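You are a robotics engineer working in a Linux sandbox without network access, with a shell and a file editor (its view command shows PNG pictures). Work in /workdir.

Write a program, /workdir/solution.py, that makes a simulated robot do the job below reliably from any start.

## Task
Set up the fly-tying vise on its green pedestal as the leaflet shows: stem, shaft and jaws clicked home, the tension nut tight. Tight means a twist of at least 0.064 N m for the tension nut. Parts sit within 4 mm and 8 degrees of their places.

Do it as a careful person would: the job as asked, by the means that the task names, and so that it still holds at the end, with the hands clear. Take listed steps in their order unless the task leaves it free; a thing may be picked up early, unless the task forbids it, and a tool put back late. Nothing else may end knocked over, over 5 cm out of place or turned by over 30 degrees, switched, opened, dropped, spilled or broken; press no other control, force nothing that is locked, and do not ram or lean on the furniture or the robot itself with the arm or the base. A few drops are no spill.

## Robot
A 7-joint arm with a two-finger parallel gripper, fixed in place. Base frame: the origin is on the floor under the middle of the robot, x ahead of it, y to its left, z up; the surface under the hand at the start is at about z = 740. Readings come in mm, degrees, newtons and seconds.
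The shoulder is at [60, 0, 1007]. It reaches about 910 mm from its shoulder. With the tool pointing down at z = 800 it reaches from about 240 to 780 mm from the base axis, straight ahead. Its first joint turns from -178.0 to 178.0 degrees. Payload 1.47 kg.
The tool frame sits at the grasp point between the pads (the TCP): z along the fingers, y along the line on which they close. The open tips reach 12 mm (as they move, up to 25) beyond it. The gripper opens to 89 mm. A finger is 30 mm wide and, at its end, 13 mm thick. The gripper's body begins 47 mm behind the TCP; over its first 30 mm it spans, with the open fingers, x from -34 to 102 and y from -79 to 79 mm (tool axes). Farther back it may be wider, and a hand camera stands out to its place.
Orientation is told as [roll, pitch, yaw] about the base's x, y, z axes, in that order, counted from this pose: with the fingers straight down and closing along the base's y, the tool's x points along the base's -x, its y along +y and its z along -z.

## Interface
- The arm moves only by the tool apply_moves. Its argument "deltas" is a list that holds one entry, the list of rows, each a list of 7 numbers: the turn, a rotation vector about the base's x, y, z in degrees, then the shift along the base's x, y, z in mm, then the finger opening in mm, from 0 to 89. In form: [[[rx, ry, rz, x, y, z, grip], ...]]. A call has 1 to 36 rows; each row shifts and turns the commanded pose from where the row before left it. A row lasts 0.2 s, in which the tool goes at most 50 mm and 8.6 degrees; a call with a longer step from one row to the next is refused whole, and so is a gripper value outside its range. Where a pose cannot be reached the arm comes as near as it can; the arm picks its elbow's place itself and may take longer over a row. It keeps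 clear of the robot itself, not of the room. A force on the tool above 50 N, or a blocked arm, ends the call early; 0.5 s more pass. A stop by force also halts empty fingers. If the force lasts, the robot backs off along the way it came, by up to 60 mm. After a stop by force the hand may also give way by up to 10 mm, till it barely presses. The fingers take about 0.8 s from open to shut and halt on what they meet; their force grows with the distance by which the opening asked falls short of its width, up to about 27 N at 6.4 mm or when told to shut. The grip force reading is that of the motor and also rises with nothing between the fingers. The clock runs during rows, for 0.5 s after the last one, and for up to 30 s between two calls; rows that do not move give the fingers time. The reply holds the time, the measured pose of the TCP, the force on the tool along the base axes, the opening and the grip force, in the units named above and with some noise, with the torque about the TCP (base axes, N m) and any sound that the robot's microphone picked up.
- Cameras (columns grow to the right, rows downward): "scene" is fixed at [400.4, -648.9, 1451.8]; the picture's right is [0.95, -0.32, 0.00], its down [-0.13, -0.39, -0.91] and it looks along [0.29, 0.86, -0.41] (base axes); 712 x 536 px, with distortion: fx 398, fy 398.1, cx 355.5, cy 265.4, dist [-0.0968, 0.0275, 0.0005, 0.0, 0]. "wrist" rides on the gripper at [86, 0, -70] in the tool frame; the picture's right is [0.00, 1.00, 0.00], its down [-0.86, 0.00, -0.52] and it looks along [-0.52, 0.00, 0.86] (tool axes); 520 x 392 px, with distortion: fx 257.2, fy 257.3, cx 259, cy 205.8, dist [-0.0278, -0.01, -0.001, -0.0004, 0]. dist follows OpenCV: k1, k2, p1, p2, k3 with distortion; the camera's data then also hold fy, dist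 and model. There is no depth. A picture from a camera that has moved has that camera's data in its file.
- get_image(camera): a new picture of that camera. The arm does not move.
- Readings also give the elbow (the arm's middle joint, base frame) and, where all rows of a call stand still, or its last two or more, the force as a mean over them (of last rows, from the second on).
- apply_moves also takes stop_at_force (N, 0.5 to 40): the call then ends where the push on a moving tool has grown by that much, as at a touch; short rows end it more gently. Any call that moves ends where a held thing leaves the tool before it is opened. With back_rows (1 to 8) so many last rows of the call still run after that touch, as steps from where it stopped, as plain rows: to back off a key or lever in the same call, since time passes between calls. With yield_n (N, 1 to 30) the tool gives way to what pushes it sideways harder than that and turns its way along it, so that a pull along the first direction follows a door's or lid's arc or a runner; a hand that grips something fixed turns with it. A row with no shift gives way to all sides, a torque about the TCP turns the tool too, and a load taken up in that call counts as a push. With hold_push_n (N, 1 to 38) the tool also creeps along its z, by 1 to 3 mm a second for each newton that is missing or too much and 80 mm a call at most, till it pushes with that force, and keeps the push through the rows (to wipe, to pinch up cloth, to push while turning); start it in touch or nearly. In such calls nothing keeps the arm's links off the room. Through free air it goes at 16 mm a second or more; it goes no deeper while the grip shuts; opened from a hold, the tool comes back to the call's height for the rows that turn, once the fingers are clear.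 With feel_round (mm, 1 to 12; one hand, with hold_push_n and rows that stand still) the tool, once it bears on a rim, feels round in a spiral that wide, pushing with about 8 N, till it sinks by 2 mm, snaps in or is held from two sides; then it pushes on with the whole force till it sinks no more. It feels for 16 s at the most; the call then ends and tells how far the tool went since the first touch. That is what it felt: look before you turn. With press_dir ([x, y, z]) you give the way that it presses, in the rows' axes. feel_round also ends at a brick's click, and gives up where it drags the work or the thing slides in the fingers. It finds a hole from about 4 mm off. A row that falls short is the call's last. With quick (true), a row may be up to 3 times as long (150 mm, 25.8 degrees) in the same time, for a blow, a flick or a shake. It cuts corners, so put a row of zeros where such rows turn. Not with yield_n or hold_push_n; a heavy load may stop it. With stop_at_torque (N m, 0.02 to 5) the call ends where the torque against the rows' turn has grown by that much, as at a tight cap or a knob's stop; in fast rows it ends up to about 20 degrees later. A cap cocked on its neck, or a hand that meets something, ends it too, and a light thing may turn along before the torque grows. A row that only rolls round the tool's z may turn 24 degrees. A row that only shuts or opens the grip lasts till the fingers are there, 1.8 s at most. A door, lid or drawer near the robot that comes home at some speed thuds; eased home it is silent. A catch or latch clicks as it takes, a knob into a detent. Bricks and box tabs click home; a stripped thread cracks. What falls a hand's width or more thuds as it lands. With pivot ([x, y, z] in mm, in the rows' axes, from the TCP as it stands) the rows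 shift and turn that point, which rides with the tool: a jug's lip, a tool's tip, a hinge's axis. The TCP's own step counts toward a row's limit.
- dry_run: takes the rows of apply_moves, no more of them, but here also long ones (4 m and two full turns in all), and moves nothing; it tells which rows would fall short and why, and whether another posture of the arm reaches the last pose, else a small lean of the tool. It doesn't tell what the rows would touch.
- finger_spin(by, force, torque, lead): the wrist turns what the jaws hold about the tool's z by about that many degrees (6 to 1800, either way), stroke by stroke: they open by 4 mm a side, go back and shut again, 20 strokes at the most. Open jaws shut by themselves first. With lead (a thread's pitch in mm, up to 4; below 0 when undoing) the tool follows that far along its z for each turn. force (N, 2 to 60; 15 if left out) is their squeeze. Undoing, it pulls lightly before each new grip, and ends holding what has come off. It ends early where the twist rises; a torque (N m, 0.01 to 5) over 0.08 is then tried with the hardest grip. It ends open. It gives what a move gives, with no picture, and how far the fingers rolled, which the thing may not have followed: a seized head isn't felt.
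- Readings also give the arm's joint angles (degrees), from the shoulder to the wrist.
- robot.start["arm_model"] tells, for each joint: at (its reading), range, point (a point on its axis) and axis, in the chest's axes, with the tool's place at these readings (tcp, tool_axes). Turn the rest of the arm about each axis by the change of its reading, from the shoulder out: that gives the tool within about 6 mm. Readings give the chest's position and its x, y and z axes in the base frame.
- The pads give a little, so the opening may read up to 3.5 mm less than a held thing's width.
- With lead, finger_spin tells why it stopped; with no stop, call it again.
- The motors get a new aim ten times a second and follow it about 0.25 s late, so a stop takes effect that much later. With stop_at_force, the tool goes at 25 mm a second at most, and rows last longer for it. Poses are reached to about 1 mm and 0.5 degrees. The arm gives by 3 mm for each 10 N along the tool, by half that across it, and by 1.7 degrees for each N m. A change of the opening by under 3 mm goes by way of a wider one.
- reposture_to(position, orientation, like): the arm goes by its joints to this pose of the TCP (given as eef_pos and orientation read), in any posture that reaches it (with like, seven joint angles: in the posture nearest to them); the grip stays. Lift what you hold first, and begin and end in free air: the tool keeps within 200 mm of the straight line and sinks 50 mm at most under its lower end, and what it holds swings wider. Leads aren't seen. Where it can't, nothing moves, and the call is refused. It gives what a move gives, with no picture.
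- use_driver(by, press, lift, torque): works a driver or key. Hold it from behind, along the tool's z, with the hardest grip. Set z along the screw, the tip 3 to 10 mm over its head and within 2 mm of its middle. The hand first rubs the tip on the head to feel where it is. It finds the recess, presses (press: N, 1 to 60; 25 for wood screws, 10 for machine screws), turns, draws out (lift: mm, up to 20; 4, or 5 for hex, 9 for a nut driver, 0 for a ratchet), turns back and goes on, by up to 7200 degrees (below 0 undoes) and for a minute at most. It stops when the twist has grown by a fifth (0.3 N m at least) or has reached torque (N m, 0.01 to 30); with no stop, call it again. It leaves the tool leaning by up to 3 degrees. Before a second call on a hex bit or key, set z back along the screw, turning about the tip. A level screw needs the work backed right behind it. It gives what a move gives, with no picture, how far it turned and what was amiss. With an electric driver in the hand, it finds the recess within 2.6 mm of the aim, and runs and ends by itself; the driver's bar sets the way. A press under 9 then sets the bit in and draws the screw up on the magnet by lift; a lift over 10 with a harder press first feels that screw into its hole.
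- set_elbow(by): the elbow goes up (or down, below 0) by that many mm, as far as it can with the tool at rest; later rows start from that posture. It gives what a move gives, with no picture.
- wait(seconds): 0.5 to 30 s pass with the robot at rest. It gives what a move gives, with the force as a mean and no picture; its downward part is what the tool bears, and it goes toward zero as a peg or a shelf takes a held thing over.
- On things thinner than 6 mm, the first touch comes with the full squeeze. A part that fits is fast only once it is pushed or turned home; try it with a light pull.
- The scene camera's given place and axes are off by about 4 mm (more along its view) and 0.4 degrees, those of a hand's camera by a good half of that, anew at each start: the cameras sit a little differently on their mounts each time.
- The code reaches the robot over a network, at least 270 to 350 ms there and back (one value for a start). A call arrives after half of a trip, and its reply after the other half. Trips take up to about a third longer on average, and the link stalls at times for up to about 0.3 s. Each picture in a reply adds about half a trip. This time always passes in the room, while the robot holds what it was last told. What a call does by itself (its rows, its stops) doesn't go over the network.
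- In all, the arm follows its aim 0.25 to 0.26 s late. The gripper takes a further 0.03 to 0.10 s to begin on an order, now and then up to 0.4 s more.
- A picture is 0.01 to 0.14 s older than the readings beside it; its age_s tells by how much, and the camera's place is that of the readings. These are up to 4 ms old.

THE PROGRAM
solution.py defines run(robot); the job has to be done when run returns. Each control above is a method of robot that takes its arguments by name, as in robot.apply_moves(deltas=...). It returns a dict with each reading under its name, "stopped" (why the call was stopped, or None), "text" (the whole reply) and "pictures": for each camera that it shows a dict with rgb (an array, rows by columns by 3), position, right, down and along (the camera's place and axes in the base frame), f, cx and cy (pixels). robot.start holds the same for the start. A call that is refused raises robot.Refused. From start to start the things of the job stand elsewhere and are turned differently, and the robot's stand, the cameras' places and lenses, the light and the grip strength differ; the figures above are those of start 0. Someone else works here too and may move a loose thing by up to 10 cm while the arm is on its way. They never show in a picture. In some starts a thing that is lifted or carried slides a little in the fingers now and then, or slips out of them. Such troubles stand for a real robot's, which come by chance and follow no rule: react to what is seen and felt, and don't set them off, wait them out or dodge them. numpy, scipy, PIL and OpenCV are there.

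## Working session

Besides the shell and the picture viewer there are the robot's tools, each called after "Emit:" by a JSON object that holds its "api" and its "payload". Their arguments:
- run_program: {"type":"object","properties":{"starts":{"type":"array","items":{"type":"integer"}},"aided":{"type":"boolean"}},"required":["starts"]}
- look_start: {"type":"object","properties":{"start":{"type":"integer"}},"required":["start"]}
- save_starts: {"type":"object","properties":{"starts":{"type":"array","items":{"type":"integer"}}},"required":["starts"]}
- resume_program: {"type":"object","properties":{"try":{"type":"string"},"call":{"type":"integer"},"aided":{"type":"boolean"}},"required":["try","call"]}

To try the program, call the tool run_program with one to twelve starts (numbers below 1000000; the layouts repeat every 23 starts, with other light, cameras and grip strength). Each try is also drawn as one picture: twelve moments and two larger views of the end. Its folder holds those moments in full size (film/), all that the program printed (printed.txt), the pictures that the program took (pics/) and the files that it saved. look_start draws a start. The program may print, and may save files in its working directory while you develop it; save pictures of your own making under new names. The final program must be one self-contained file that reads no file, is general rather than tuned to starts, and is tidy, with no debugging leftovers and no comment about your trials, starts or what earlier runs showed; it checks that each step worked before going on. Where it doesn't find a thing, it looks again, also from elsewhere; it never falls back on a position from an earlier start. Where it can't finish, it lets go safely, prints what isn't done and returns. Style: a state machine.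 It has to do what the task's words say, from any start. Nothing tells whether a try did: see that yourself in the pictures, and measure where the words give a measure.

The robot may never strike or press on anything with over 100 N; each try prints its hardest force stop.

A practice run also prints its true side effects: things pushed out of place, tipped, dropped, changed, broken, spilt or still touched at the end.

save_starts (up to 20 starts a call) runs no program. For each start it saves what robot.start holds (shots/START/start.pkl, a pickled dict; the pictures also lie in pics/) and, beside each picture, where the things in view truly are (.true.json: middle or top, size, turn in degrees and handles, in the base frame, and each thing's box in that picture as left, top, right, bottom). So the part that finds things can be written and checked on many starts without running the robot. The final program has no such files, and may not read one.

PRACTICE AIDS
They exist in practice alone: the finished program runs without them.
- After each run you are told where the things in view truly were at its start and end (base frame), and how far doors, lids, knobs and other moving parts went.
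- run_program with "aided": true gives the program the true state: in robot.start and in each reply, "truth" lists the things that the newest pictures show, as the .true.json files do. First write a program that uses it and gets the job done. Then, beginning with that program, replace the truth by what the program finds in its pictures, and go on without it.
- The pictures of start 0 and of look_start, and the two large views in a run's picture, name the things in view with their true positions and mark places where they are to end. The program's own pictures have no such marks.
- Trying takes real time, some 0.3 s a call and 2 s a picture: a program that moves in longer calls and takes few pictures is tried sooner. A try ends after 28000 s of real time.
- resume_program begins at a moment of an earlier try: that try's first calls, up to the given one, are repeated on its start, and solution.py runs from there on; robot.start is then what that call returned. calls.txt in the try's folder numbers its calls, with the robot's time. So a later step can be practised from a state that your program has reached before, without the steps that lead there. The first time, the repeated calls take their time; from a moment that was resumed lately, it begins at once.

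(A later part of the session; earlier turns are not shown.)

```bash
cd /workdir; cat src/a_geom.py src/b_kinematics.py
```

```text
import copy
import heapq
from collections import Counter
from contextlib import suppress
from dataclasses import dataclass, replace
from functools import cache, cached_property
from itertools import product, takewhile

import cv2
import numpy as np
from scipy.spatial import ConvexHull, KDTree
from scipy.spatial.distance import cdist
from scipy.spatial.transform import Rotation

# ---------------------------------------------------------------------------
# Geometry. Lengths are in mm, angles in degrees, poses are 4 x 4 matrices.
# ---------------------------------------------------------------------------

X, Y, Z = np.eye(3)
RANDOM = np.random.default_rng(0)


def vec(*values):
    return np.array(values, float)


def norm(v):
    return float(np.linalg.norm(v))


def unit(v):
    v = np.asarray(v, float)
    return v / np.maximum(np.linalg.norm(v, axis=-1, keepdims=True), 1e-12)


def wrap(angle):
    return (angle + 180.0) % 360.0 - 180.0


def heading(angle):
    return vec(np.cos(np.radians(angle)), np.sin(np.radians(angle)), 0)


def bearing(v):
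    return float(np.degrees(np.arctan2(v[1], v[0])))


def angle_between(a, b):
    return float(np.degrees(np.arccos(np.clip(unit(a) @ unit(b), -1, 1))))


def rotation(rotvec):
    return cv2.Rodrigues(np.radians(np.asarray(rotvec, float)))[0]


def rotvec(matrix):
    return np.degrees(Rotation.from_matrix(matrix[:3, :3]).as_rotvec())


def pose(position=(0, 0, 0), axes=None):
    result = np.eye(4)
    result[:3, 3] = position
    if axes is not None:
        result[:3, :3] = axes
    return result


def shift(*offset):
    return pose(offset[0] if len(offset) == 1 else offset)


def turn(axis, angle, about=(0, 0, 0)):
    axes = rotation(unit(axis) * angle)
    return pose(np.asarray(about, float) - axes @ about, axes)


def inverse(at):
    return pose(-at[:3, :3].T @ at[:3, 3], at[:3, :3].T)


def apply(at, points):
    return np.asarray(points, float) @ at[:3, :3].T + at[:3, 3]


def frame(z_axis, x_hint=None):
    """Axes with the given z, and with x as near to the hint as can be."""
    z_axis = unit(z_axis)
    if x_hint is None:
        x_hint = X if abs(z_axis[0]) < 0.9 else Y
    x_axis = unit(x_hint - z_axis * (z_axis @ x_hint))
    return np.array([x_axis, np.cross(z_axis, x_axis), z_axis]).T


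def blend(first, second, share):
    axes = rotation(rotvec(second @ inverse(first)) * share) @ first[:3, :3]
    return pose(first[:3, 3] * (1 - share) + second[:3, 3] * share, axes)


def gap(first, second):
    """Distance and angle between two poses."""
    return norm(first[:3, 3] - second[:3, 3]), norm(rotvec(second @ inverse(first)))


def wobbled(at, spread, count, centre=(0, 0, 0)):
    """Poses scattered round one: it is shifted, and turned about a point of its own."""
    noise = RANDOM.normal(size=(count, 6)) * spread
    noise[0] = 0
    poses = np.tile(at, (count, 1, 1))
    poses[:, :3, :3] = Rotation.from_rotvec(noise[:, 3:], degrees=True).as_matrix() @ at[:3, :3]
    poses[:, :3, 3] = apply(at, centre) + noise[:, :3] - poses[:, :3, :3] @ centre
    return poses


def spread_directions(count):
    height = (np.arange(count) + 0.5) / count * 2 - 1
    phase = np.arange(count) * np.pi * (3 - np.sqrt(5))
    return np.c_[np.sqrt(1 - height[:, None] ** 2) * np.c_[np.cos(phase), np.sin(phase)], height]


SIGHTS = spread_directions(240).astype(np.float32)


def stations(length, spacing):
    count = max(1, int(length / spacing + 0.637))
    return (np.arange(count) + 0.5) / count


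class Shape:
    """A rigid thing: edges to match in pictures, convex solids that hide
    them, and points on its surface for keeping clear of it."""

    def __init__(self, spacing=1.5):
        self.spacing = spacing
        self.creases = np.zeros((0, 6))    # point, tangent
        self.rounds = np.zeros((0, 8))     # centre, axis, radius, slope
        self.solids = []                   # planes as rows [normal, offset]
        self.cloud = np.zeros((0, 3))
        self.bounds = np.zeros((0, 2, 3))  # a box round each solid

    def skin(self, points):
        self.cloud = np.vstack([self.cloud, points])
        self.bounds = np.vstack([self.bounds, [[points.min(0), points.max(0)]]])

    def line(self, start, end):
        start, end = vec(*start), vec(*end)
        points = start + np.outer(stations(norm(end - start), self.spacing), end - start)
        tangents = np.tile(unit(end - start), (len(points), 1))
        self.creases = np.vstack([self.creases, np.c_[points, tangents]])
        return self

    def loop(self, corners):
        for k, corner in enumerate(corners):
            self.line(corners[k - 1], corner)
        return self

    def square(self, centre, axis, side):
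        u, v, _ = frame(axis).T * side / 2
        return self.loop([vec(*centre) + a * u + b * v for a, b in ((1, 1), (1, -1), (-1, -1), (-1, 1))])

    def circle(self, centre, axis, radius):
        u, v, _ = frame(axis).T
        phase = 2 * np.pi * stations(2 * np.pi * radius, self.spacing)[:, None]
        points = vec(*centre) + radius * (u * np.cos(phase) + v * np.sin(phase))
        self.creases = np.vstack([self.creases, np.c_[points, v * np.cos(phase) - u * np.sin(phase)]])
        return self

    def box(self, centre, size, edges=True, at=np.eye(4)):
        centre, half, axes = apply(at, centre), vec(*size) / 2, at[:3, :3].T
        normals = np.vstack([axes, -axes])
        self.solids.append(np.c_[normals, normals @ centre + np.r_[half, half]])
        grid = np.stack(np.meshgrid(*[np.linspace(-h, h, int(h / 3) + 2) for h in half]), -1).reshape(-1, 3)
        grid = grid[(np.abs(grid) > half - 1e-6).any(1)]
        self.skin(centre + grid @ axes)
        u = axes * half[:, None]
        for k in range(3 if edges else 0):
            for a, b in ((1, 1), (1, -1), (-1, -1), (-1, 1)):
                middle = centre + a * u[k - 1] + b * u[k - 2]
                self.line(middle - u[k], middle + u[k])
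        return self

    def rod(self, start, end, radius, end_radius=None, rims="", edges=True):
        """A cylinder or cone; rims names its sharp ends, 's' and 'e'."""
        start, end = vec(*start), vec(*end)
        end_radius = radius if end_radius is None else end_radius
        length, axis = norm(end - start), unit(end - start)
        slope = (end_radius - radius) / length
        if edges:
            along = stations(length, self.spacing) * length
            rows = np.c_[start + np.outer(along, axis), np.tile(axis, (len(along), 1)),
                         radius + slope * along, np.full(len(along), slope)]
            self.rounds = np.vstack([self.rounds, rows])
        u, v, _ = frame(axis).T
        phase = np.arange(16)[:, None] * np.pi / 8
        spokes = u * np.cos(phase) + v * np.sin(phase)
        normals = unit(spokes - slope * axis)
        sides = np.c_[normals, (normals * (start + 0.98 * radius * spokes)).sum(1)]
        self.solids.append(np.vstack([sides, np.r_[axis, axis @ end], np.r_[-axis, -axis @ start]]))
        self.skin(np.vstack([start + axis * s + spokes[::1 if radius > 7 else 2 if radius > 3 else 4] * (radius + slope * s)
                             for s in np.linspace(0, length, int(length / 6) + 2)]))
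        if "s" in rims:
            self.circle(start, axis, radius)
        if "e" in rims:
            self.circle(end, axis, end_radius)
        return self

    def tube(self, start, end, radius, bore):
        self.rod(start, end, radius, rims="se")
        axis = vec(*end) - start
        return self.circle(start, axis, bore).circle(end, axis, bore)

    def edges(self, eye):
        """Points and tangents of the creases and of the outlines seen from eye."""
        centre, axis = self.rounds[:, :3], self.rounds[:, 3:6]
        radius, slope = self.rounds[:, 6:7], self.rounds[:, 7:8]
        along = ((eye - centre) * axis).sum(1, keepdims=True)
        across = eye - centre - along * axis
        cos = (radius + slope * along) / np.maximum(np.linalg.norm(across, axis=1, keepdims=True), 1e-6)
        exists = np.abs(cos[:, 0]) < 0.9
        cos = np.clip(cos, -1, 1)
        u = unit(across)
        v = np.cross(axis, u) * np.sqrt(1 - cos ** 2)
        spokes = [u * cos + v, u * cos - v]
        points = np.vstack([self.creases[:, :3]] + [centre + radius * s for s in spokes])
        tangents = np.vstack([self.creases[:, 3:]] + [unit(axis + slope * s) for s in spokes])
        return points, tangents, np.r_[np.ones(len(self.creases), bool), exists, exists]

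    def hides(self, points, eye, grow=-0.1):
        """Which of the points the solids hide from eye."""
        hidden = np.zeros(len(points), bool)
        for planes in self.solids:
            outside = points @ planes[:, :3].T - planes[:, 3] - grow
            rate = (planes[:, :3] @ eye - planes[:, 3] - grow) - outside
            crossing = -outside / np.where(np.abs(rate) < 1e-9, 1e-9, rate)
            enters = np.where(rate < -1e-9, crossing, 0).max(1)
            leaves = np.where(rate >= -1e-9, crossing, 1).min(1)
            hidden |= np.maximum(enters, 0) < np.minimum(leaves, 1)
        return hidden

    @cached_property
    def middle(self):
        return (self.cloud.min(0) + self.cloud.max(0)) / 2

    @cached_property
    def radius(self):
        return np.linalg.norm(self.cloud - self.middle, axis=1).max()

    @cached_property
    def outlines(self):
        """For each of the SIGHTS, an even sample of the edges that show from there."""
        samples = []
        for sight in SIGHTS:
            eye = self.middle + 300 * sight
            points, tangents, exists = self.edges(eye)
            shown = exists & (np.abs(tangents @ sight) < 0.96) & ~self.hides(points, eye)
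            shown = np.flatnonzero(shown if shown.any() else exists)
            chosen = shown[np.linspace(0, len(shown) - 1, 48 if self.radius < 30 else 96).astype(int)]
            samples.append(np.c_[points[chosen], tangents[chosen]].T)
        return np.array(samples, np.float32)

    def distance(self, points):
        """A lower bound on how far each point is outside the solids."""
        result = np.full(len(points), 1e6)
        for planes in self.solids:
            result = np.minimum(result, (points @ planes[:, :3].T - planes[:, 3]).max(1))
        return result
# ---------------------------------------------------------------------------
# The arm's kinematics and the hand's shape.
# ---------------------------------------------------------------------------

SHOULDER = vec(60, 0, 1007)
UPPER_ARM, FOREARM = vec(52.5, 0, 293), vec(-77.5, 0, 342.6)
WRIST_TO_FLANGE, FLANGE_TO_TCP = vec(-76, 0, 97), vec(0, 0, 149.8)
TOOL_TWIST = np.diag([-1.0, -1, 1])
TOOL_DOWN = np.diag([-1.0, 1, -1])
JOINT_LOW = vec(-170, -110, -170, 3, -170, -90, -170)
JOINT_HIGH = vec(170, 112, 170, 165, 170, 170, 170)
CAMERA_MOUNT = pose((85.5, 0, -70.3), rotation((-24.368, -24.367, 87.587)))
STRIDE = vec(70, 50, 70, 50, 60, 50, 90)
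WIDE_OPEN = 89.0


def about(axis, angles):
    """Rotation matrices about y or z, one for each angle."""
    cos, sin = np.cos(np.radians(angles)), np.sin(np.radians(angles))
    result = np.zeros(np.shape(angles) + (3, 3))
    i, j, k = (2, 0, 1) if axis == "y" else (0, 1, 2)
    result[..., i, i] = result[..., j, j] = cos
    result[..., j, i], result[..., i, j], result[..., k, k] = sin, -sin, 1
    return result


def forward(joints):
    """The tool's pose and the places of shoulder, elbow, wrist and flange."""
    q = np.moveaxis(np.asarray(joints, float), -1, 0)
    upper = about("z", q[0]) @ about("y", q[1]) @ about("z", q[2])
    fore = upper @ about("y", q[3])
    hand = fore @ about("z", q[4]) @ about("y", q[5])
    elbow = SHOULDER + upper @ UPPER_ARM
    wrist = elbow + fore @ FOREARM
    flange = wrist + hand @ WRIST_TO_FLANGE
    tool = np.zeros(q.shape[1:] + (4, 4))
    tool[..., :3, :3] = hand @ about("z", q[6]) @ TOOL_TWIST
    tool[..., :3, 3], tool[..., 3, 3] = flange + hand @ FLANGE_TO_TCP, 1
    return tool, np.stack([SHOULDER + 0 * elbow, elbow, wrist, flange], -2)


def triad(first, second):
    side = unit(np.cross(first, second))
    return np.stack([first, side, np.cross(first, side)], -1)


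def postures(tool, rolls=np.arange(-168.0, 169, 2)):
    """The joint angles that reach the pose, for each angle of the last joint."""
    hand = tool[:3, :3] @ TOOL_TWIST @ about("z", -rolls)
    reach = tool[:3, 3] - hand @ (WRIST_TO_FLANGE + FLANGE_TO_TCP) - SHOULDER
    a, b = norm(UPPER_ARM), norm(FOREARM)
    bend = ((reach ** 2).sum(1) - a * a - b * b) / (2 * a * b)
    q4 = angle_between(UPPER_ARM, FOREARM) + np.degrees(np.arccos(np.clip(bend, -1, 1)))
    elbow = about("y", q4)
    line, own_line = unit(reach), unit(UPPER_ARM + elbow @ FOREARM)
    cos = (own_line * elbow[:, :, 2]).sum(1)
    sin = np.sqrt(1 - cos ** 2)
    lean = (hand[:, :, 1] * line).sum(1)
    u = unit(hand[:, :, 1] - lean[:, None] * line)
    swivel = -cos * lean / np.maximum(sin * np.sqrt(1 - lean ** 2), 1e-9)
    keep = np.tile((np.abs(bend) < 0.985) & (np.abs(swivel) < 1), 2)
    if not keep.any():
        return np.zeros((0, 7))
    aside = np.cross(line, u) * np.sqrt(np.maximum(1 - swivel ** 2, 0))[:, None]
    fore = np.vstack([cos[:, None] * line + sin[:, None] * (swivel[:, None] * u + s * aside) for s in (1, -1)])[keep]
    index = np.tile(np.arange(len(rolls)), 2)[keep]
    upper = triad(line[index], fore) @ triad(own_line[index], elbow[index, :, 2]).transpose(0, 2, 1)
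    rest = (upper @ elbow[index]).transpose(0, 2, 1) @ hand[index]
    q = np.degrees(np.c_[np.arctan2(upper[:, 1, 2], upper[:, 0, 2]), np.arccos(np.clip(upper[:, 2, 2], -1, 1)),
                         np.arctan2(upper[:, 2, 1], -upper[:, 2, 0]), np.radians(q4[index]),
                         np.arctan2(-rest[:, 0, 1], rest[:, 1, 1]), np.arctan2(-rest[:, 2, 0], rest[:, 2, 2]),
                         np.radians(rolls[index])])
    q = np.vstack([q, wrap(q * vec(1, -1, 1, 1, 1, 1, 1) + vec(180, 0, 180, 0, 0, 0, 0))])
    return q[((q > JOINT_LOW) & (q < JOINT_HIGH)).all(1)]


def strain(joints):
    """How awkward postures are: elbow out to the side, joints near their ends."""
    places = forward(joints)[1]
    line = unit(places[..., 2, :] - SHOULDER)
    out = places[..., 1, :] - SHOULDER
    out = unit(out - line * (out * line).sum(-1, keepdims=True))
    swivel = np.degrees(np.arccos(np.clip((out * unit(Z - line * line[..., 2:])).sum(-1), -1, 1)))
    room = np.minimum(joints - JOINT_LOW, JOINT_HIGH - joints)
    return ((swivel / 45) ** 2 + (np.maximum(0, 1 - room / 25) ** 2).sum(-1) + (joints[..., 2] / 90) ** 2
            + (joints[..., 4] / 130) ** 2 + (np.maximum(0, 60 - joints[..., 3]) / 20) ** 2)


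def stages(stops):
    """Postures along the straight lines between the stops, in strides that the
    arm takes without choosing another posture; a wrist bent far back needs short ones."""
    found = []
    for first, second in zip(stops, stops[1:]):
        line = np.linspace(first, second, 101)[1:]
        efforts = np.tile(np.abs(second - first) / STRIDE, (100, 1))
        efforts[line[:, 5] < -20, 5] *= 3.3
        total = efforts.max(1).cumsum() / 100
        count = int(total[-1]) + 1
        found += [*line[np.searchsorted(total, total[-1] * np.arange(1, count) / count)], second]
    return found


def tip_reach(opening):
    """How far the finger tips stand beyond the TCP."""
    return np.sqrt(55 ** 2 - ((opening - 19) / 2) ** 2) - 29.8


def finger_tips(tool, opening):
    """The corners of the pads' ends."""
    return apply(tool, [(x, y * opening / 2, tip_reach(opening)) for x in (-15, 15) for y in (-1, 1)])


def hand_boxes(opening):
    """The hand as boxes in the tool frame: rows of low and high corners. The
    first four are the pads and their backs."""
    tip, half = tip_reach(opening), opening / 2
    fingers = [(-15, half, tip - 38, 15, half + 6, tip), (-15, half + 6, tip - 45, 15, half + 13, tip - 8),
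               (-15, half, -50, 15, half + 27, tip - 38)]
    mirrored = [(x0, -y1, z0, x1, -y0, z1) for x0, y0, z0, x1, y1, z1 in fingers]
    body = [(-15, -84, -90, 15, 84, -45), (-37, -52, -150, 37, 52, -47), (-52, -35, -125, -30, 35, -80),
            (30, -18, -110, 114, 18, -62)]
    return np.array(fingers[:2] + mirrored[:2] + [fingers[2], mirrored[2]] + body, float).reshape(-1, 2, 3)


def box_distances(boxes, points):
    """Signed distances, boxes by points."""
    outside = np.maximum(boxes[:, None, 0] - points, points - boxes[:, None, 1])
    return np.linalg.norm(np.maximum(outside, 0), axis=2) + np.minimum(outside.max(2), 0)


def box_corners(boxes):
    choice = np.array([(i, j, k) for i in (0, 1) for j in (0, 1) for k in (0, 1)])
    return boxes[:, choice, np.arange(3)]
```

```bash
cd /workdir; cat src/d_parts.py src/e_arm.py
```

```text
# ---------------------------------------------------------------------------
# The kit. Places on the vise are given in the pedestal's frame: its origin is
# on the table under its middle, x runs to the socket's end, and the pegs are
# on the side of -y.
# ---------------------------------------------------------------------------

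TABLE = 740.0
BOARD_SIDE, BOARD_TOP = 250.0, 8.0
PEDESTAL_SIZE = vec(170, 110, 16)
SOCKET = vec(50, 18, 37.6)
RED_PEG, YELLOW_PEG, RING = vec(-22, -33.7, 16), vec(18, -33.7, 16), vec(-62.4, -31.8, 16)
STEM_FOOT = vec(50, 18, 16)
AXLE = STEM_FOOT + (0, 0, 164)
LEVEL = frame(X, Z)
CUP_HEIGHT, CUP_BORE = 32, 7.4


@dataclass
class Pinch:
    """A way to hold a part: the pads close along across, on the stretch from
    start to end, and the hand likes to come along approach."""
    start: tuple
    end: tuple
    across: np.ndarray
    width: float
    approach: np.ndarray
    cost: float = 0.0
    least: float = 5.0          # how much of the stretch the pads must cover


@dataclass(eq=False)
class Part:
    name: str
    colour: str                 # what shows at its mark
    shape: Shape
    goal: np.ndarray            # its pose on the vise
    way: np.ndarray             # the direction in which it goes on
    depth: float                # its travel from first touch to home
    pinches: list
    spins: int = 1              # how many turns about its z leave it the same
    flip: np.ndarray = None     # the half turn that leaves it the same
    base: str = "pedestal"      # the thing that sets its place
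    spare: float = None         # if set, it goes on with the hand on its axis and the tips so far from its face

    @cached_property
    def mark(self):
        """The place by which it is looked for."""
        return self.shape.bounds[0].mean(0) if self.shape.radius > 30 else self.shape.middle

    @cached_property
    def twins(self):
        """The turns that leave it the same."""
        spun = [turn(Z, 360 * k / self.spins) for k in range(self.spins)]
        return spun if self.flip is None else spun + [self.flip @ twin for twin in spun]

    @cached_property
    def ups(self):
        """For each way in which it can rest on a level surface, its axis that points up."""
        shape = self.shape
        weight = np.average(shape.bounds.mean(1), 0, np.prod(np.ptp(shape.bounds, axis=1), 1))
        hull, found = ConvexHull(shape.cloud), [Z]
        for corners, plane in zip(shape.cloud[hull.simplices], hull.equations):
            if np.linalg.lstsq((corners - weight).T, plane[:3], rcond=None)[0].min() > -1e-6 and all(
                    angle_between(twin[:3, :3] @ up, -plane[:3]) > 15 for up in found for twin in self.twins):
                found.append(-plane[:3])
        return found


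def slab(shape, x0, x1, width, z0, z1, **options):
    return shape.box(((x0 + x1) / 2, 0, (z0 + z1) / 2), (x1 - x0, width, z1 - z0), **options)


def upright(radius, bore, height):
    return Shape().tube((0, 0, 0), (0, 0, height), radius, bore)


def round_pinch(radius, low, high):
    return Pinch((0, 0, low), (0, 0, high), Y, 2 * radius, -Z, 0, min(0.4 * (high - low) - 1, 7))


def hub_pinches(radius, height, across):
    return [Pinch((0, 0, 0), (0, 0, height), heading(across + angle), 2 * radius, -Z, abs(angle) / 60)
            for angle in (0, 22, -22, 45, -45)]


def ring_part(name, colour, radius, bore, height, goal, way, depth, base, spare=None):
    return Part(name, colour, upright(radius, bore, height), goal, way, depth, [round_pinch(radius, 0, height)],
                12, turn(X, 180, (0, 0, height / 2)), base, spare)


def spool(colour, peg):
    shape = Shape().tube((0, 0, 27), (0, 0, 29), 10.8, 3.2).tube((0, 0, 0), (0, 0, 2), 10.8, 3.2)
    shape.rod((0, 0, 2), (0, 0, 27), 10)
    return Part(colour + " spool", colour, shape, shift(peg), -Z, 20, [round_pinch(10.3, 0, 29)], 12, turn(X, 180, (0, 0, 14.5)))


def cup():
    shape = Shape().rod((0, 0, 0), CUP_HEIGHT * Z, 9.3, rims="se").circle(CUP_HEIGHT * Z, Z, CUP_BORE)
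    return Part("stacker cup", "yellow", shape, shift(RING), -Z, 7.5, [round_pinch(9.3, 10, CUP_HEIGHT)], 12)


def funnel():
    shape = Shape().rod((0, 0, 24), (0, 0, 36), 10.7, rims="se").circle((0, 0, 36), Z, 8.8)
    shape.rod((0, 0, 0), (0, 0, 24), 6.95, rims="s")
    return Part("stacker funnel", "pale", shape, shift(RING + 8 * Z), -Z, 24, [round_pinch(10.7, 24, 36)], 12)


def stem():
    shape = Shape(2).box((0, 0, 10), (8.6, 8.6, 20)).rod((0, 0, 20), (0, 0, 60.2), 6.3, rims="se")
    shape.rod((0, 0, 60.2), (0, 0, 135.1), 4.66, rims="e")
    shape.spacing = 1
    shape.box((0, 0, 143.1), (6.4, 6.4, 16))
    pinches = [Pinch((0, 0, 110), (0, 0, 135), heading(a), 9.3, -Z, 0.1 * (a > 0), 12) for a in range(0, 90, 10)]
    return Part("stem", "any", shape, shift(STEM_FOOT), -Z, 20, pinches, 4)


def cradle():
    shape = upright(9.8, 5.2, 13.2)
    shape.spacing = 3
    shape.rod((-9.8, 0, 7.7), (-132, 0, 7.7), 2.1).rod((-142, 0, 17), (-142, 0, 81), 2.1)
    shape.rod((-132, 0, 7.7), (-142, 0, 17), 2.1, edges=False)
    for side in (-1, 1):
        shape.rod((-142, 0, 81), (-142, 14 * side, 92), 1.8)
    pinches = hub_pinches(9.8, 13.2, 90) + [Pinch((-142, 0, 60), (-142, 0, 85), X, 4.2, -Z, 2, 12),
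                                            Pinch((-60, 0, 7.7), (-35, 0, 7.7), Y, 4.2, -Z, 2, 12),
                                            Pinch((-55, 0, 7.7), (-30, 0, 7.7), Z, 4.2, Y, 1, 12)]
    return Part("bobbin cradle", "black", shape, shift(STEM_FOOT + 70.2 * Z), -Z, 81, pinches, base="stem")


def sight_arm():
    shape = upright(9.85, 5.5, 13.4)
    shape.spacing = 2
    shape.rod((0, 9.85, 6.7), (0, 36, 6.7), 2.4).rod((-10, 45.4, 6.7), (-81.8, 45.4, 6.7), 2.4)
    shape.rod((0, 36, 6.7), (-10, 45.4, 6.7), 2.4, edges=False).box((-99.4, 45.4, 11.8), (35, 10.6, 20.4))
    for side in (-1.85, 1.85):
        shape.line((-81.8, 45.4 + side, 22), (-116.9, 45.4 + side, 22))
    pinches = hub_pinches(9.85, 13.4, 0) + [Pinch((-108, 45.4, 13), (-84, 45.4, 13), Y, 10.6, -Z, 1.5, 12),
                                            Pinch((-108, 45.4, 12), (-84, 45.4, 12), Z, 20.4, Y, 2, 12)]
    return Part("sight arm", "red", shape, shift(STEM_FOOT + 99.9 * Z), -Z, 51, pinches, base="stem")


def plate():
    shape = Shape(3).box((0, 0, 31.3), (84.5, 2.4, 62.6))
    pinches = [Pinch((0, 0, 40), (0, 0, 62.6), Y, 2.4, -Z, 0, 12)]
    return Part("sight plate", "pale", shape, shift(STEM_FOOT + (-99.4, 45.4, 107.7)), -Z, 14.2, pinches, 2,
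                turn(X, 180, (0, 0, 31.3)), "sight arm")


def head():
    shape = Shape().rod((-15.6, 0, 0), (-11, 0, 0), 12.8, rims="se").circle((-15.6, 0, 0), X, 4.5)
    shape.rod((-11, 0, 0), (13.7, 0, 0), 10.85, rims="se").circle((13.7, 0, 0), X, 5.3)
    slab(shape, -8.4, 8.4, 16.8, -29, -9.5)
    pinches = [Pinch((-1, 0, -9), (-1, 0, 9), X, 29.3, -Z, 0.2, 12), Pinch((1, 0, 0), (13.7, 0, 0), Y, 21.7, -Z, 0, 12)]
    return Part("head", "any", shape, shift(AXLE), -Z, 16, pinches, base="stem")


def shaft():
    shape = slab(Shape(), -33.5, -18.9, 14.7, -37.7, -23.1).square((-33.5, 0, -30.4), X, 9)
    slab(shape, -18.9, -10.5, 9, -37.7, 7.2)
    shape.rod((-9.7, 0, 0), (0, 0, 0), 7.7, rims="se").rod((0, 0, 0), (34, 0, 0), 3.9, rims="e")
    slab(shape, 34, 43.4, 5.6, -2.8, 2.8).rod((43.4, 0, 0), (51.5, 0, 0), 2.3)
    pinches = [Pinch((-22, 0, -27), (-6, 0, 0), Y, 15.2, -Z, 0, 15),
               Pinch((-33, 0, -30.4), (-20, 0, -30.4), Z, 14.6, Y, 0.5, 10)]
    pinches += [Pinch((-9.7, 0, 0), (0, 0, 0), rotation(X * roll) @ Y, 15.4, rotation(X * roll) @ -Z,
                      0.3 + abs(roll) / 60, 5) for roll in (12, -12, 22, -22, 32, -32)]
    return Part("shaft", "any", shape, shift(AXLE - 15.6 * X), X, 51.5, pinches, base="head")


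def crank():
    shape = Shape().box((0, 0, 0), (17.8, 17.8, 9.4)).square((0, 0, 4.7), Z, 7.4).square((0, 0, -4.7), Z, 7.4)
    shape.rod((8.9, 0, 0), (50.4, 0, 0), 2.3).rod((50.4, 0, 0), (55.9, 0, 0), 3.3, 6.3)
    shape.rod((55.9, 0, 0), (62, 0, 0), 6.3).rod((62, 0, 0), (68.1, 0, 0), 6.3, 3.3)
    pinches = [Pinch((0, 0, -4.7), (0, 0, 4.7), Y, 17.8, -Z, 0, 3.5),
               Pinch((53, 0, 0), (65, 0, 0), Y, 12.6, -Z, 2.5, 8)]
    return Part("crank", "black", shape, pose(AXLE + 22.6 * X, LEVEL), -X, 18, pinches, 1, turn(X, 180), "head")


def jaw():
    shape = slab(slab(Shape(), -5.9, 0, 10.6, -5.3, 5.3), 0, 14, 7.5, -3.75, 3.75)
    shape.rod((-4, 0, 0), (-26.4, 0, 15.2), 5.85, rims="e").rod((-26.4, 0, 15.2), (-45.8, 0, 28.4), 4.5, 0.7, edges=False)
    shape.rod((-19, -10, 9), (-1, -10.5, -2), 1.7, edges=False)
    up = vec(0.563, 0, 0.827)
    for i, j in ((1, 1), (1, -1), (-1, 1), (-1, -1)):
        shape.line(vec(-26.4, 0, 15.2) + 4.45 * i * Y + 4.25 * j * up, vec(-45.8, 0, 28.4) + i * Y + 1.2 * j * up)
    pinches = [Pinch((-8, -3.1, 1), (-27, -3.1, 13), Y, 17.9, -Z, 0, 21),
               Pinch((-10, 0, 4.1), (-26, 0, 15), up, 11.7, Y, 0.5, 12)]
    return Part("jaws", "black", shape, shift(AXLE + (-49.1, 0, -30.4)), X, 14, pinches, base="shaft")


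PARTS = {part.name: part for part in (
    spool("red", RED_PEG), spool("yellow", YELLOW_PEG), cup(), funnel(), stem(),
    ring_part("stop collar", "yellow", 10.65, 5.65, 10, shift(STEM_FOOT + 60.2 * Z), -Z, 91, "stem"),
    cradle(),
    ring_part("spacer sleeve", "pale", 7.9, 4.95, 15.5, shift(STEM_FOOT + 84.4 * Z), -Z, 67, "stem"),
    sight_arm(), plate(), head(), shaft(),
    ring_part("washer", "blue", 9.8, 4.2, 4, pose(AXLE + 13.7 * X, LEVEL), -X, 22, "head", 1.2),
    crank(),
    ring_part("tension nut", "pale", 10.65, 3.8, 10, pose(AXLE + 28.6 * X, LEVEL), -X, 7.3, "head", 3),
    jaw())}


def pedestal_shape():
    length, width, height = PEDESTAL_SIZE
    shape = Shape(1.5).box((0, 0, height / 2), PEDESTAL_SIZE, edges=False)
    shape.box((*SOCKET[:2], (height + SOCKET[2]) / 2), (21.8, 21.8, SOCKET[2] - height)).square(SOCKET, Z, 10.7)
    for peg in (RED_PEG, YELLOW_PEG):
        shape.rod(peg, peg + 17.7 * Z, 2.85, rims="s").rod(peg + 17.7 * Z, peg + 19.5 * Z, 2.85, 1.4, edges=False)
    shape.tube(RING, RING + 7 * Z, 12.8, 10)
    shape.spacing = 5
    return shape.loop([(a * (length / 2 - 1), b * (width / 2 - 1), height - 1)
                       for a, b in ((1, 1), (1, -1), (-1, -1), (-1, 1))])


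def board_shape(pegs, blocks):
    """A board with its top at z = 0: pegs as x, y, radius, height, blocks as x, y, size."""
    half = BOARD_SIDE / 2
    shape = Shape(6).loop([(half, half, 0), (half, -half, 0), (-half, -half, 0), (-half, half, 0)])
    shape.cloud = shape.creases[:, :3]
    shape.spacing = 2
    for x, y, radius, height in pegs:
        shape.rod((x, y, 0), (x, y, height), radius, rims="e")
    for x, y, size in blocks:
        shape.box((x, y, size[2] / 2), size)
    return shape


PEDESTAL = pedestal_shape()
BOARDS = {
    "stem board": board_shape([(95.5, 25, 4.5, 11.5), (95.5, -35, 4.5, 11.5), (95.5, -94.5, 4.5, 9),
                               (34, -94.5, 4.5, 12), (-36, -95.5, 2.6, 13), (-90.5, -95.5, 2.6, 13)],
                              [(-95, 94.5, (23.5, 23.5, 20.5)), (-20.5, 104.6, (62, 12, 10))]),
    "head board": board_shape([(-90.5, -39.5, 6, 8.5), (59.5, -30, 6, 9), (60, 25, 4, 7), (-61, -98, 12.6, 6),
                               (9.7, -96.5, 11.2, 11), (-36.3, -39.6, 6, 8)],
                              [(-20.5, 14.6, (18.8, 18, 17.5)), (49.2, 84.6, (10, 25, 33)), (7, 84.6, (14, 25, 9))]),
}
# The boards' holders: where a part sits in one, and how far it is drawn out before it can be lifted.
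HOLDERS = {"stem": ("stem board", shift(-95, 94.5, 0), 0), "sight plate": ("stem board", shift(-20.5, 104.6, 0), 0),
           "head": ("head board", shift(-87, 84.5, 29), 0), "shaft": ("head board", shift(33, 84.8, 37.6), 0),
           "tension nut": ("head board", shift(-36.6, -40, 8.5), 0), "jaws": ("head board", shift(-34.3, 14.5, 8.3), 19)}


def leaflet_shape():
    """The leaflet on its stand, from the middle of its lower edge; it leans back along y."""
    shape = Shape(10)
    shape.box((0, 1, 148.5), (420, 2, 297), at=turn(X, -30))
    shape.cloud = np.array([(x, s / 2, s * 0.866) for x in range(-210, 211, 12) for s in range(0, 301, 12)], float)
    return shape


LEAFLET = leaflet_shape()
CLICKING = ("stem", "shaft", "jaws")
CUP, CRADLE, SIGHT_ARM, PLATE, NUT = "stacker cup", "bobbin cradle", "sight arm", "sight plate", "tension nut"
# Where the parts that swing about the stem are taken to turn them: the finger tips' place and the width there.
TILLERS = {CRADLE: (vec(-142, 0, 75), 31.6), SIGHT_ARM: (vec(-99.4, 45.4, 11), 10.6), PLATE: (vec(0, 0, 48), 2.4)}
# ---------------------------------------------------------------------------
# The robot's controls.
# ---------------------------------------------------------------------------

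CREEP = 1.3     # how far a gentle push goes in one row


class Setback(Exception):
    """A step that did not work out and may be tried again."""


class NoWay(Setback):
    """A move that could not begin."""


def floats(values):
    return [float(value) for value in values]


class Arm:
    def __init__(self, robot):
        self.robot = robot
        self.mount = CAMERA_MOUNT.copy()
        self.grip = min(WIDE_OPEN, robot.start["opening"])
        self.clicks = 0     # the catches that were heard to take, and not to let go again
        self.note(robot.start)

    def note(self, reply, aim=None, trust=0.0):
        """Takes in a reply. The tool's pose is a blend of the joint angles, the
        pose reading and, as far as it is trusted, the pose that was asked for."""
        self.stopped = reply["stopped"] or ""
        self.joints = vec(*reply["joint angles"])
        self.opening = reply["opening"]
        self.clicks += reply["text"].count("snap") - reply["text"].count("pop")
        axes = Rotation.from_euler("xyz", reply["orientation"], degrees=True).as_matrix() @ TOOL_DOWN
        self.tool = blend(forward(self.joints)[0], pose(reply["eef_pos"], axes), 0.2)
        self.aim = self.tool if aim is None or self.stopped else aim
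        if gap(self.tool, self.aim)[0] < 1.5:
            self.tool = blend(self.tool, self.aim, trust)
        if "left the tool" in self.stopped:
            raise Setback("it slipped out of the fingers")

    def rows(self, row, count, **options):
        return self.robot.apply_moves(deltas=[[floats([*row, self.grip])] * int(count)], **options)

    def jump(self, joints):
        """Goes to a posture by the joints."""
        aim = forward(joints)[0]
        angles = Rotation.from_matrix(aim[:3, :3] @ TOOL_DOWN).as_euler("xyz", degrees=True)
        try:
            reply = self.robot.reposture_to(position=floats(aim[:3, 3]), orientation=floats(angles),
                                            like=floats(joints))
        except self.robot.Refused as refusal:
            raise NoWay(f"the arm refused a move ({refusal})")
        self.note(reply, aim, 0.7)
        if self.stopped:
            raise Setback(f"a move was stopped ({self.stopped})")
        if np.abs(forward(self.joints)[1] - forward(joints)[1]).max() > 40:
            raise Setback("the arm took another posture")

    def move(self, target, step, force):
        """Goes straight to a pose in rows of that length. Tells whether it got
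        there without meeting that force."""
        distance, twist = gap(self.aim, target)
        count = min(36, int(max(distance / step, twist / 2)) + 1)
        row = np.r_[rotvec(target @ inverse(self.aim)), target[:3, 3] - self.aim[:3, 3]] / count
        self.note(self.rows(row, count, stop_at_force=force), target, 0.3)
        return not self.stopped

    def push(self, way, force, length, **options):
        """Creeps along way for about that length, with no more than that force."""
        count = np.clip(length / CREEP + 3, 4, 36)
        self.note(self.rows(np.zeros(6), count, press_dir=floats(way), hold_push_n=force, **options))

    def wipe(self, step, force):
        """Goes along a level surface while it presses down with that force."""
        calls = int(norm(step) / 80) + 1
        for _ in range(calls):
            self.note(self.rows(np.r_[0, 0, 0, step / calls / 30], 30, press_dir=floats(-Z), hold_push_n=force))

    def spin(self, angle, torque):
        """Screws on what is between the fingers, and tells whether it got that tight.
        The hand follows less than the thread's pitch, so that it pulls rather than pushes."""
        self.note(self.robot.finger_spin(by=angle, force=15, torque=torque, lead=0.7))
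        self.grip = min(self.opening, WIDE_OPEN)
        return "torque asked for" in self.stopped

    def fingers(self, opening):
        opening = float(np.clip(opening, 0, WIDE_OPEN))
        if abs(opening - self.grip) > 0.5:
            self.grip = opening
            self.note(self.rows(np.zeros(6), 1), self.aim, 0.3)

    def rest(self):
        self.note(self.robot.wait(seconds=0.5))

    def look(self):
        shot = self.robot.get_image(camera="wrist")["pictures"]["wrist"]
        return Picture(shot, self.tool, self.mount, self.opening)
```

```bash
cd /workdir; cat src/f_plan.py
```

```text
# ---------------------------------------------------------------------------
# What stands where, and moves and views that keep clear of it.
# ---------------------------------------------------------------------------

OPEN_MARGINS = vec(1.5, 1.5, 1.5, 1.5, 4, 4, 5, 5, 5, 5)    # for each of the hand's boxes
SHUT_MARGINS = vec(0.2, 0.2, 0.2, 0.2, 1, 1, 4, 4, 4, 4)
FINGER_PLAY = 9.0
LIFT = 45.0
BEHIND = -45.0              # the elbow stays ahead of this
MAST = vec(-105, 170)       # the camera mast on the robot's stand


class World:
    def __init__(self):
        self.shapes, self.poses = {}, {}
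        self.mounted = []               # the parts that are on the pedestal
        self.floor = TABLE              # the hand stays above this
        self.border = np.zeros((0, 3))  # points round the known part of the table
        self.cloth = None               # the table's colour
        self.handled = set()            # the parts that the hand has taken
        self.blanks = []                # parts, and places where they only seemed to be
        self.misses = []                # where the finger tips were in grasps that failed
        self.cache = {}

    def copy(self):
        other = copy.copy(self)
        other.shapes, other.poses, other.mounted = dict(self.shapes), dict(self.poses), list(self.mounted)
        other.cache = {}
        return other

    def without(self, name):
        if name not in self.cache:
            other = self.copy()
            other.drop(name)
            self.cache[name] = other
        return self.cache[name]

    def put(self, name, shape, at):
        self.shapes[name], self.poses[name] = shape, at
        self.cache = {}

    def drop(self, name):
        self.shapes.pop(name, None), self.poses.pop(name, None)
        self.mounted = [other for other in self.mounted if other != name]
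        self.cache = {}

    def mount(self, name, at):
        self.drop(name)
        self.put(name, PARTS[name].shape, at)
        self.mounted.append(name)

    def move(self, name, at):
        """Moves a thing, and with it all that is mounted on it."""
        motion = at @ inverse(self.poses[name])
        self.put(name, self.shapes[name], at)
        for other in self.mounted:
            if PARTS[other].base == name:
                self.move(other, motion @ self.poses[other])

    def goal(self, part):
        """The part's place and its way there, going by the thing that it sits on."""
        vise = self.poses[part.base]
        if part.base != "pedestal":
            vise = vise @ inverse(PARTS[part.base].goal)
        return vise @ part.goal, vise[:3, :3] @ part.way

    def in_holder(self, name):
        if name not in HOLDERS or name not in self.poses:
            return False
        board, seat, _ = HOLDERS[name]
        middle = PARTS[name].shape.middle
        return norm(apply(self.poses[name], middle) - apply(self.poses[board] @ seat, middle)) < 8

    def pull(self, name):
        """The move that frees a part of its holder."""
        return -HOLDERS[name][2] * self.poses[name][:3, 0] if self.in_holder(name) else np.zeros(3)

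    def cloud(self, skip=()):
        if skip not in self.cache:
            clouds = [apply(self.poses[name], shape.cloud) for name, shape in self.shapes.items() if name not in skip]
            self.cache[skip] = np.vstack(clouds + [np.zeros((1, 3))])
        return self.cache[skip]

    def level(self, points, grow=0.0):
        """The height of what lies under each point: table, board or pedestal."""
        heights = np.full(len(points), self.floor)
        slabs = [(name, vec(BOARD_SIDE, BOARD_SIDE), BOARD_TOP) for name in BOARDS]
        for name, size, top in slabs + [("pedestal", PEDESTAL_SIZE[:2], PEDESTAL_SIZE[2])]:
            if name in self.poses:
                over = (np.abs(apply(inverse(self.poses[name]), points)[:, :2]) < size / 2 + grow).all(1)
                heights[over] = np.maximum(heights[over], TABLE + top)
        return heights

    def height(self, shape, at):
        """How far a thing's lowest point is above what lies under it."""
        cloud = apply(at, shape.cloud)
        return (cloud[:, 2] - self.level(cloud, -2)).min()

    def on_table(self, point):
        return cv2.pointPolygonTest(np.float32(self.border[:, :2]), floats(point[:2]), False) > 0

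    def screens(self, point, skip=(), within=130):
        """The things near a point that may hide it."""
        return [(shape, self.poses[name]) for name, shape in self.shapes.items() if name not in skip
                and np.linalg.norm(apply(self.poses[name], shape.cloud) - point, axis=1).min() < within]

    def box_room(self, at, boxes, margins):
        """How much farther than their margins the boxes are from all things."""
        corners = apply(at, box_corners(boxes).reshape(-1, 3))
        heights = (corners[:, 2] - self.level(corners, 1.0)).reshape(-1, 8).min(1)
        room = (heights - np.where(margins > 1.5, margins, 0.2)).min()
        if room >= 0:
            cloud = self.cloud()
            near = cloud[((cloud > corners.min(0) - 30) & (cloud < corners.max(0) + 30)).all(1)]
            if len(near):
                room = min(room, (box_distances(boxes, apply(inverse(at), near)).min(1) - margins).min())
        return min(room, 25.0)

    def hand_room(self, tool, opening, margins=OPEN_MARGINS):
        return self.box_room(tool, hand_boxes(opening), margins)

    def arm_room(self, joints):
        tool, (_, elbow, wrist, flange) = forward(joints)
        centres = np.array([elbow, (elbow + wrist) / 2, (elbow + 3 * wrist) / 4, wrist, flange,
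                            flange - 55 * tool[:3, 2], flange - 110 * tool[:3, 2]])
        radii = vec(75, 65, 65, 75, 55, 55, 60)
        cloud = self.cloud()
        cloud = cloud[cloud[:, 2] > centres[:, 2].min() - 100]
        room = min((centres[:, 2] - radii - self.floor - 20).min(), elbow[0] - BEHIND)
        room = min(room, (np.linalg.norm(centres[:, :2] - MAST, axis=1) - vec(110, 120, *[135] * 5)).min())
        if len(cloud):
            room = min(room, (np.linalg.norm(cloud - centres[:, None], axis=2).min(1) - radii).min())
        ends = np.vstack([centres[3:], apply(tool, [(0, 0, 0), (90, 0, -85)])])
        trunk = np.c_[ends[:, :2] - SHOULDER[:2], np.maximum(ends[:, 2] - SHOULDER[2] - 40, 0)]
        return min(room, np.linalg.norm(trunk, axis=1).min() - 175)

    def room(self, joints, opening, load=None):
        """Room of the arm and hand, and of a load given as (shape, pose in the hand)."""
        tool = forward(joints)[0]
        room = min(self.arm_room(joints) + 10, self.hand_room(tool, opening))
        if load and room >= 0:
            room = min(room, self.load_room(load[0], tool @ load[1]))
        return room

    def load_room(self, shape, at):
        return self.box_room(at, shape.bounds, np.full(len(shape.bounds), 2.0))

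    def posture(self, tool, near=None, loyalty=400.0):
        """The best posture for a pose, and its cost; None if there is none."""
        options = postures(tool)
        if len(options):
            costs = strain(options)
            if near is not None:
                costs = costs + np.abs(options - near).max(1) / loyalty
            for k in np.argsort(costs)[:48:8]:
                if self.arm_room(options[k]) >= 0:
                    return options[k], costs[k]
        return None

    def route(self, start, goal, opening, load=None):
        """Postures that lead from start to goal, farther out if need be."""
        def ways_out(joints):
            """Lengths and stops of the straight ways up, or back, from a posture."""
            tool, options = forward(joints)[0], [(0, [joints])]
            margin = min(self.room(joints, opening, load) - 2, 10)
            for way in [Z] + [-tool[:3, 2]] * int(tool[2, 2] > -0.97):
                stops = [joints]
                for length in (50, 110, 190):
                    found = self.posture(shift(length * way) @ tool, stops[-1], 20.0)
                    if not found or strain(found[0]) > strain(joints) + 2.5 or not passable(stops[-1], found[0], margin):
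                        break
                    stops = stops + [found[0]]
                    options.append((length, stops))
            return options

        def passable(first, second, margin):
            ends = [self.room(joints, opening, load) - 3 for joints in (first, second)]
            count = int(np.abs(second - first).max() / 2.5) + 2
            shares = np.arange(1, count) / count
            return all(self.room(first + (second - first) * share, opening, load)
                       >= min(margin, ends[0] + 120 * share, ends[1] + 120 * (1 - share))
                       for share in shares[np.argsort(np.arange(count - 1) % 4, kind="stable")])

        if passable(start, goal, 18):
            return stages([start, goal])
        ends = sorted(product(ways_out(start), ways_out(goal)), key=lambda pair: pair[0][0] + pair[1][0])
        middle = (start + goal) / 2
        home = vec(bearing(forward(start)[0][:3, 3] + forward(goal)[0][:3, 3] - 2 * SHOULDER), -15, 0, 85,
                   middle[4], 60, middle[6])
        for margin, via in product((18, 6), ([], [home])):
            for (_, first), (_, last) in ends:
                across = [first[-1], *via, last[-1]]
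                if all(passable(a, b, margin) for a, b in zip(across, across[1:])):
                    return stages(first + via + last[::-1])
        raise NoWay("no clear way for the arm")

    def views(self, target, count, distance, start, skip, leans, load):
        """Postures from which the hand's camera sees a point from several sides."""
        options = []
        for side, lean in product(np.arange(0, 360, 30) + RANDOM.uniform(0, 30), leans):
            for farther in (0, 20, 45, 75):
                tool = view_pose(target, side, lean, distance + farther)
                if all(self.hand_room(tool, opening) > 12 for opening in (WIDE_OPEN, 0)) and (
                        not load or self.load_room(load[0], tool @ load[1]) > 12):
                    found = self.posture(tool, start)
                    if found and found[1] < 4:
                        options.append((found[1] + farther / 50 + lean / 100, found[0],
                                        apply(tool, CAMERA_MOUNT[:3, 3])))
                    break
        screens = self.screens(target, skip)
        options = [(cost + 3 * any(shape.hides(apply(inverse(at), [target]), apply(inverse(at), eye), 3)[0]
                                   for shape, at in screens), joints, eye) for cost, joints, eye in options]
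        chosen, eyes = [], []
        while options and len(chosen) < count:
            def merit(option):
                spread = min([angle_between(option[2] - target, eye - target) for eye in eyes] + [55])
                return spread / 18 - option[0]
            _, joints, eye = options.pop(max(range(len(options)), key=lambda k: merit(options[k])))
            chosen.append(joints), eyes.append(eye)
        return sorted(chosen, key=lambda joints: joints[6], reverse=bool(start[6] > 0))


def view_pose(target, side, lean, distance):
    """The tool's pose with its camera on that side of the target, which it sees
    above the fingers."""
    axes = frame(-Z * np.cos(np.radians(lean)) - heading(side) * np.sin(np.radians(lean)), heading(side))
    return pose(target - axes @ (CAMERA_MOUNT[:3, 3] + distance * unit(vec(-0.22, 0, 1))), axes)


def survey_pose(reach, side, tilt):
    """The tool's pose for a picture from high above the table, tilted outward."""
    outward = heading(side)
    axes = frame(-Z * np.cos(np.radians(tilt)) + outward * np.sin(np.radians(tilt)), outward)
    eye = vec(*SHOULDER[:2], TABLE + 285 + 0.7 * tilt) + reach * outward
    return pose(eye - axes @ CAMERA_MOUNT[:3, 3], axes)
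```

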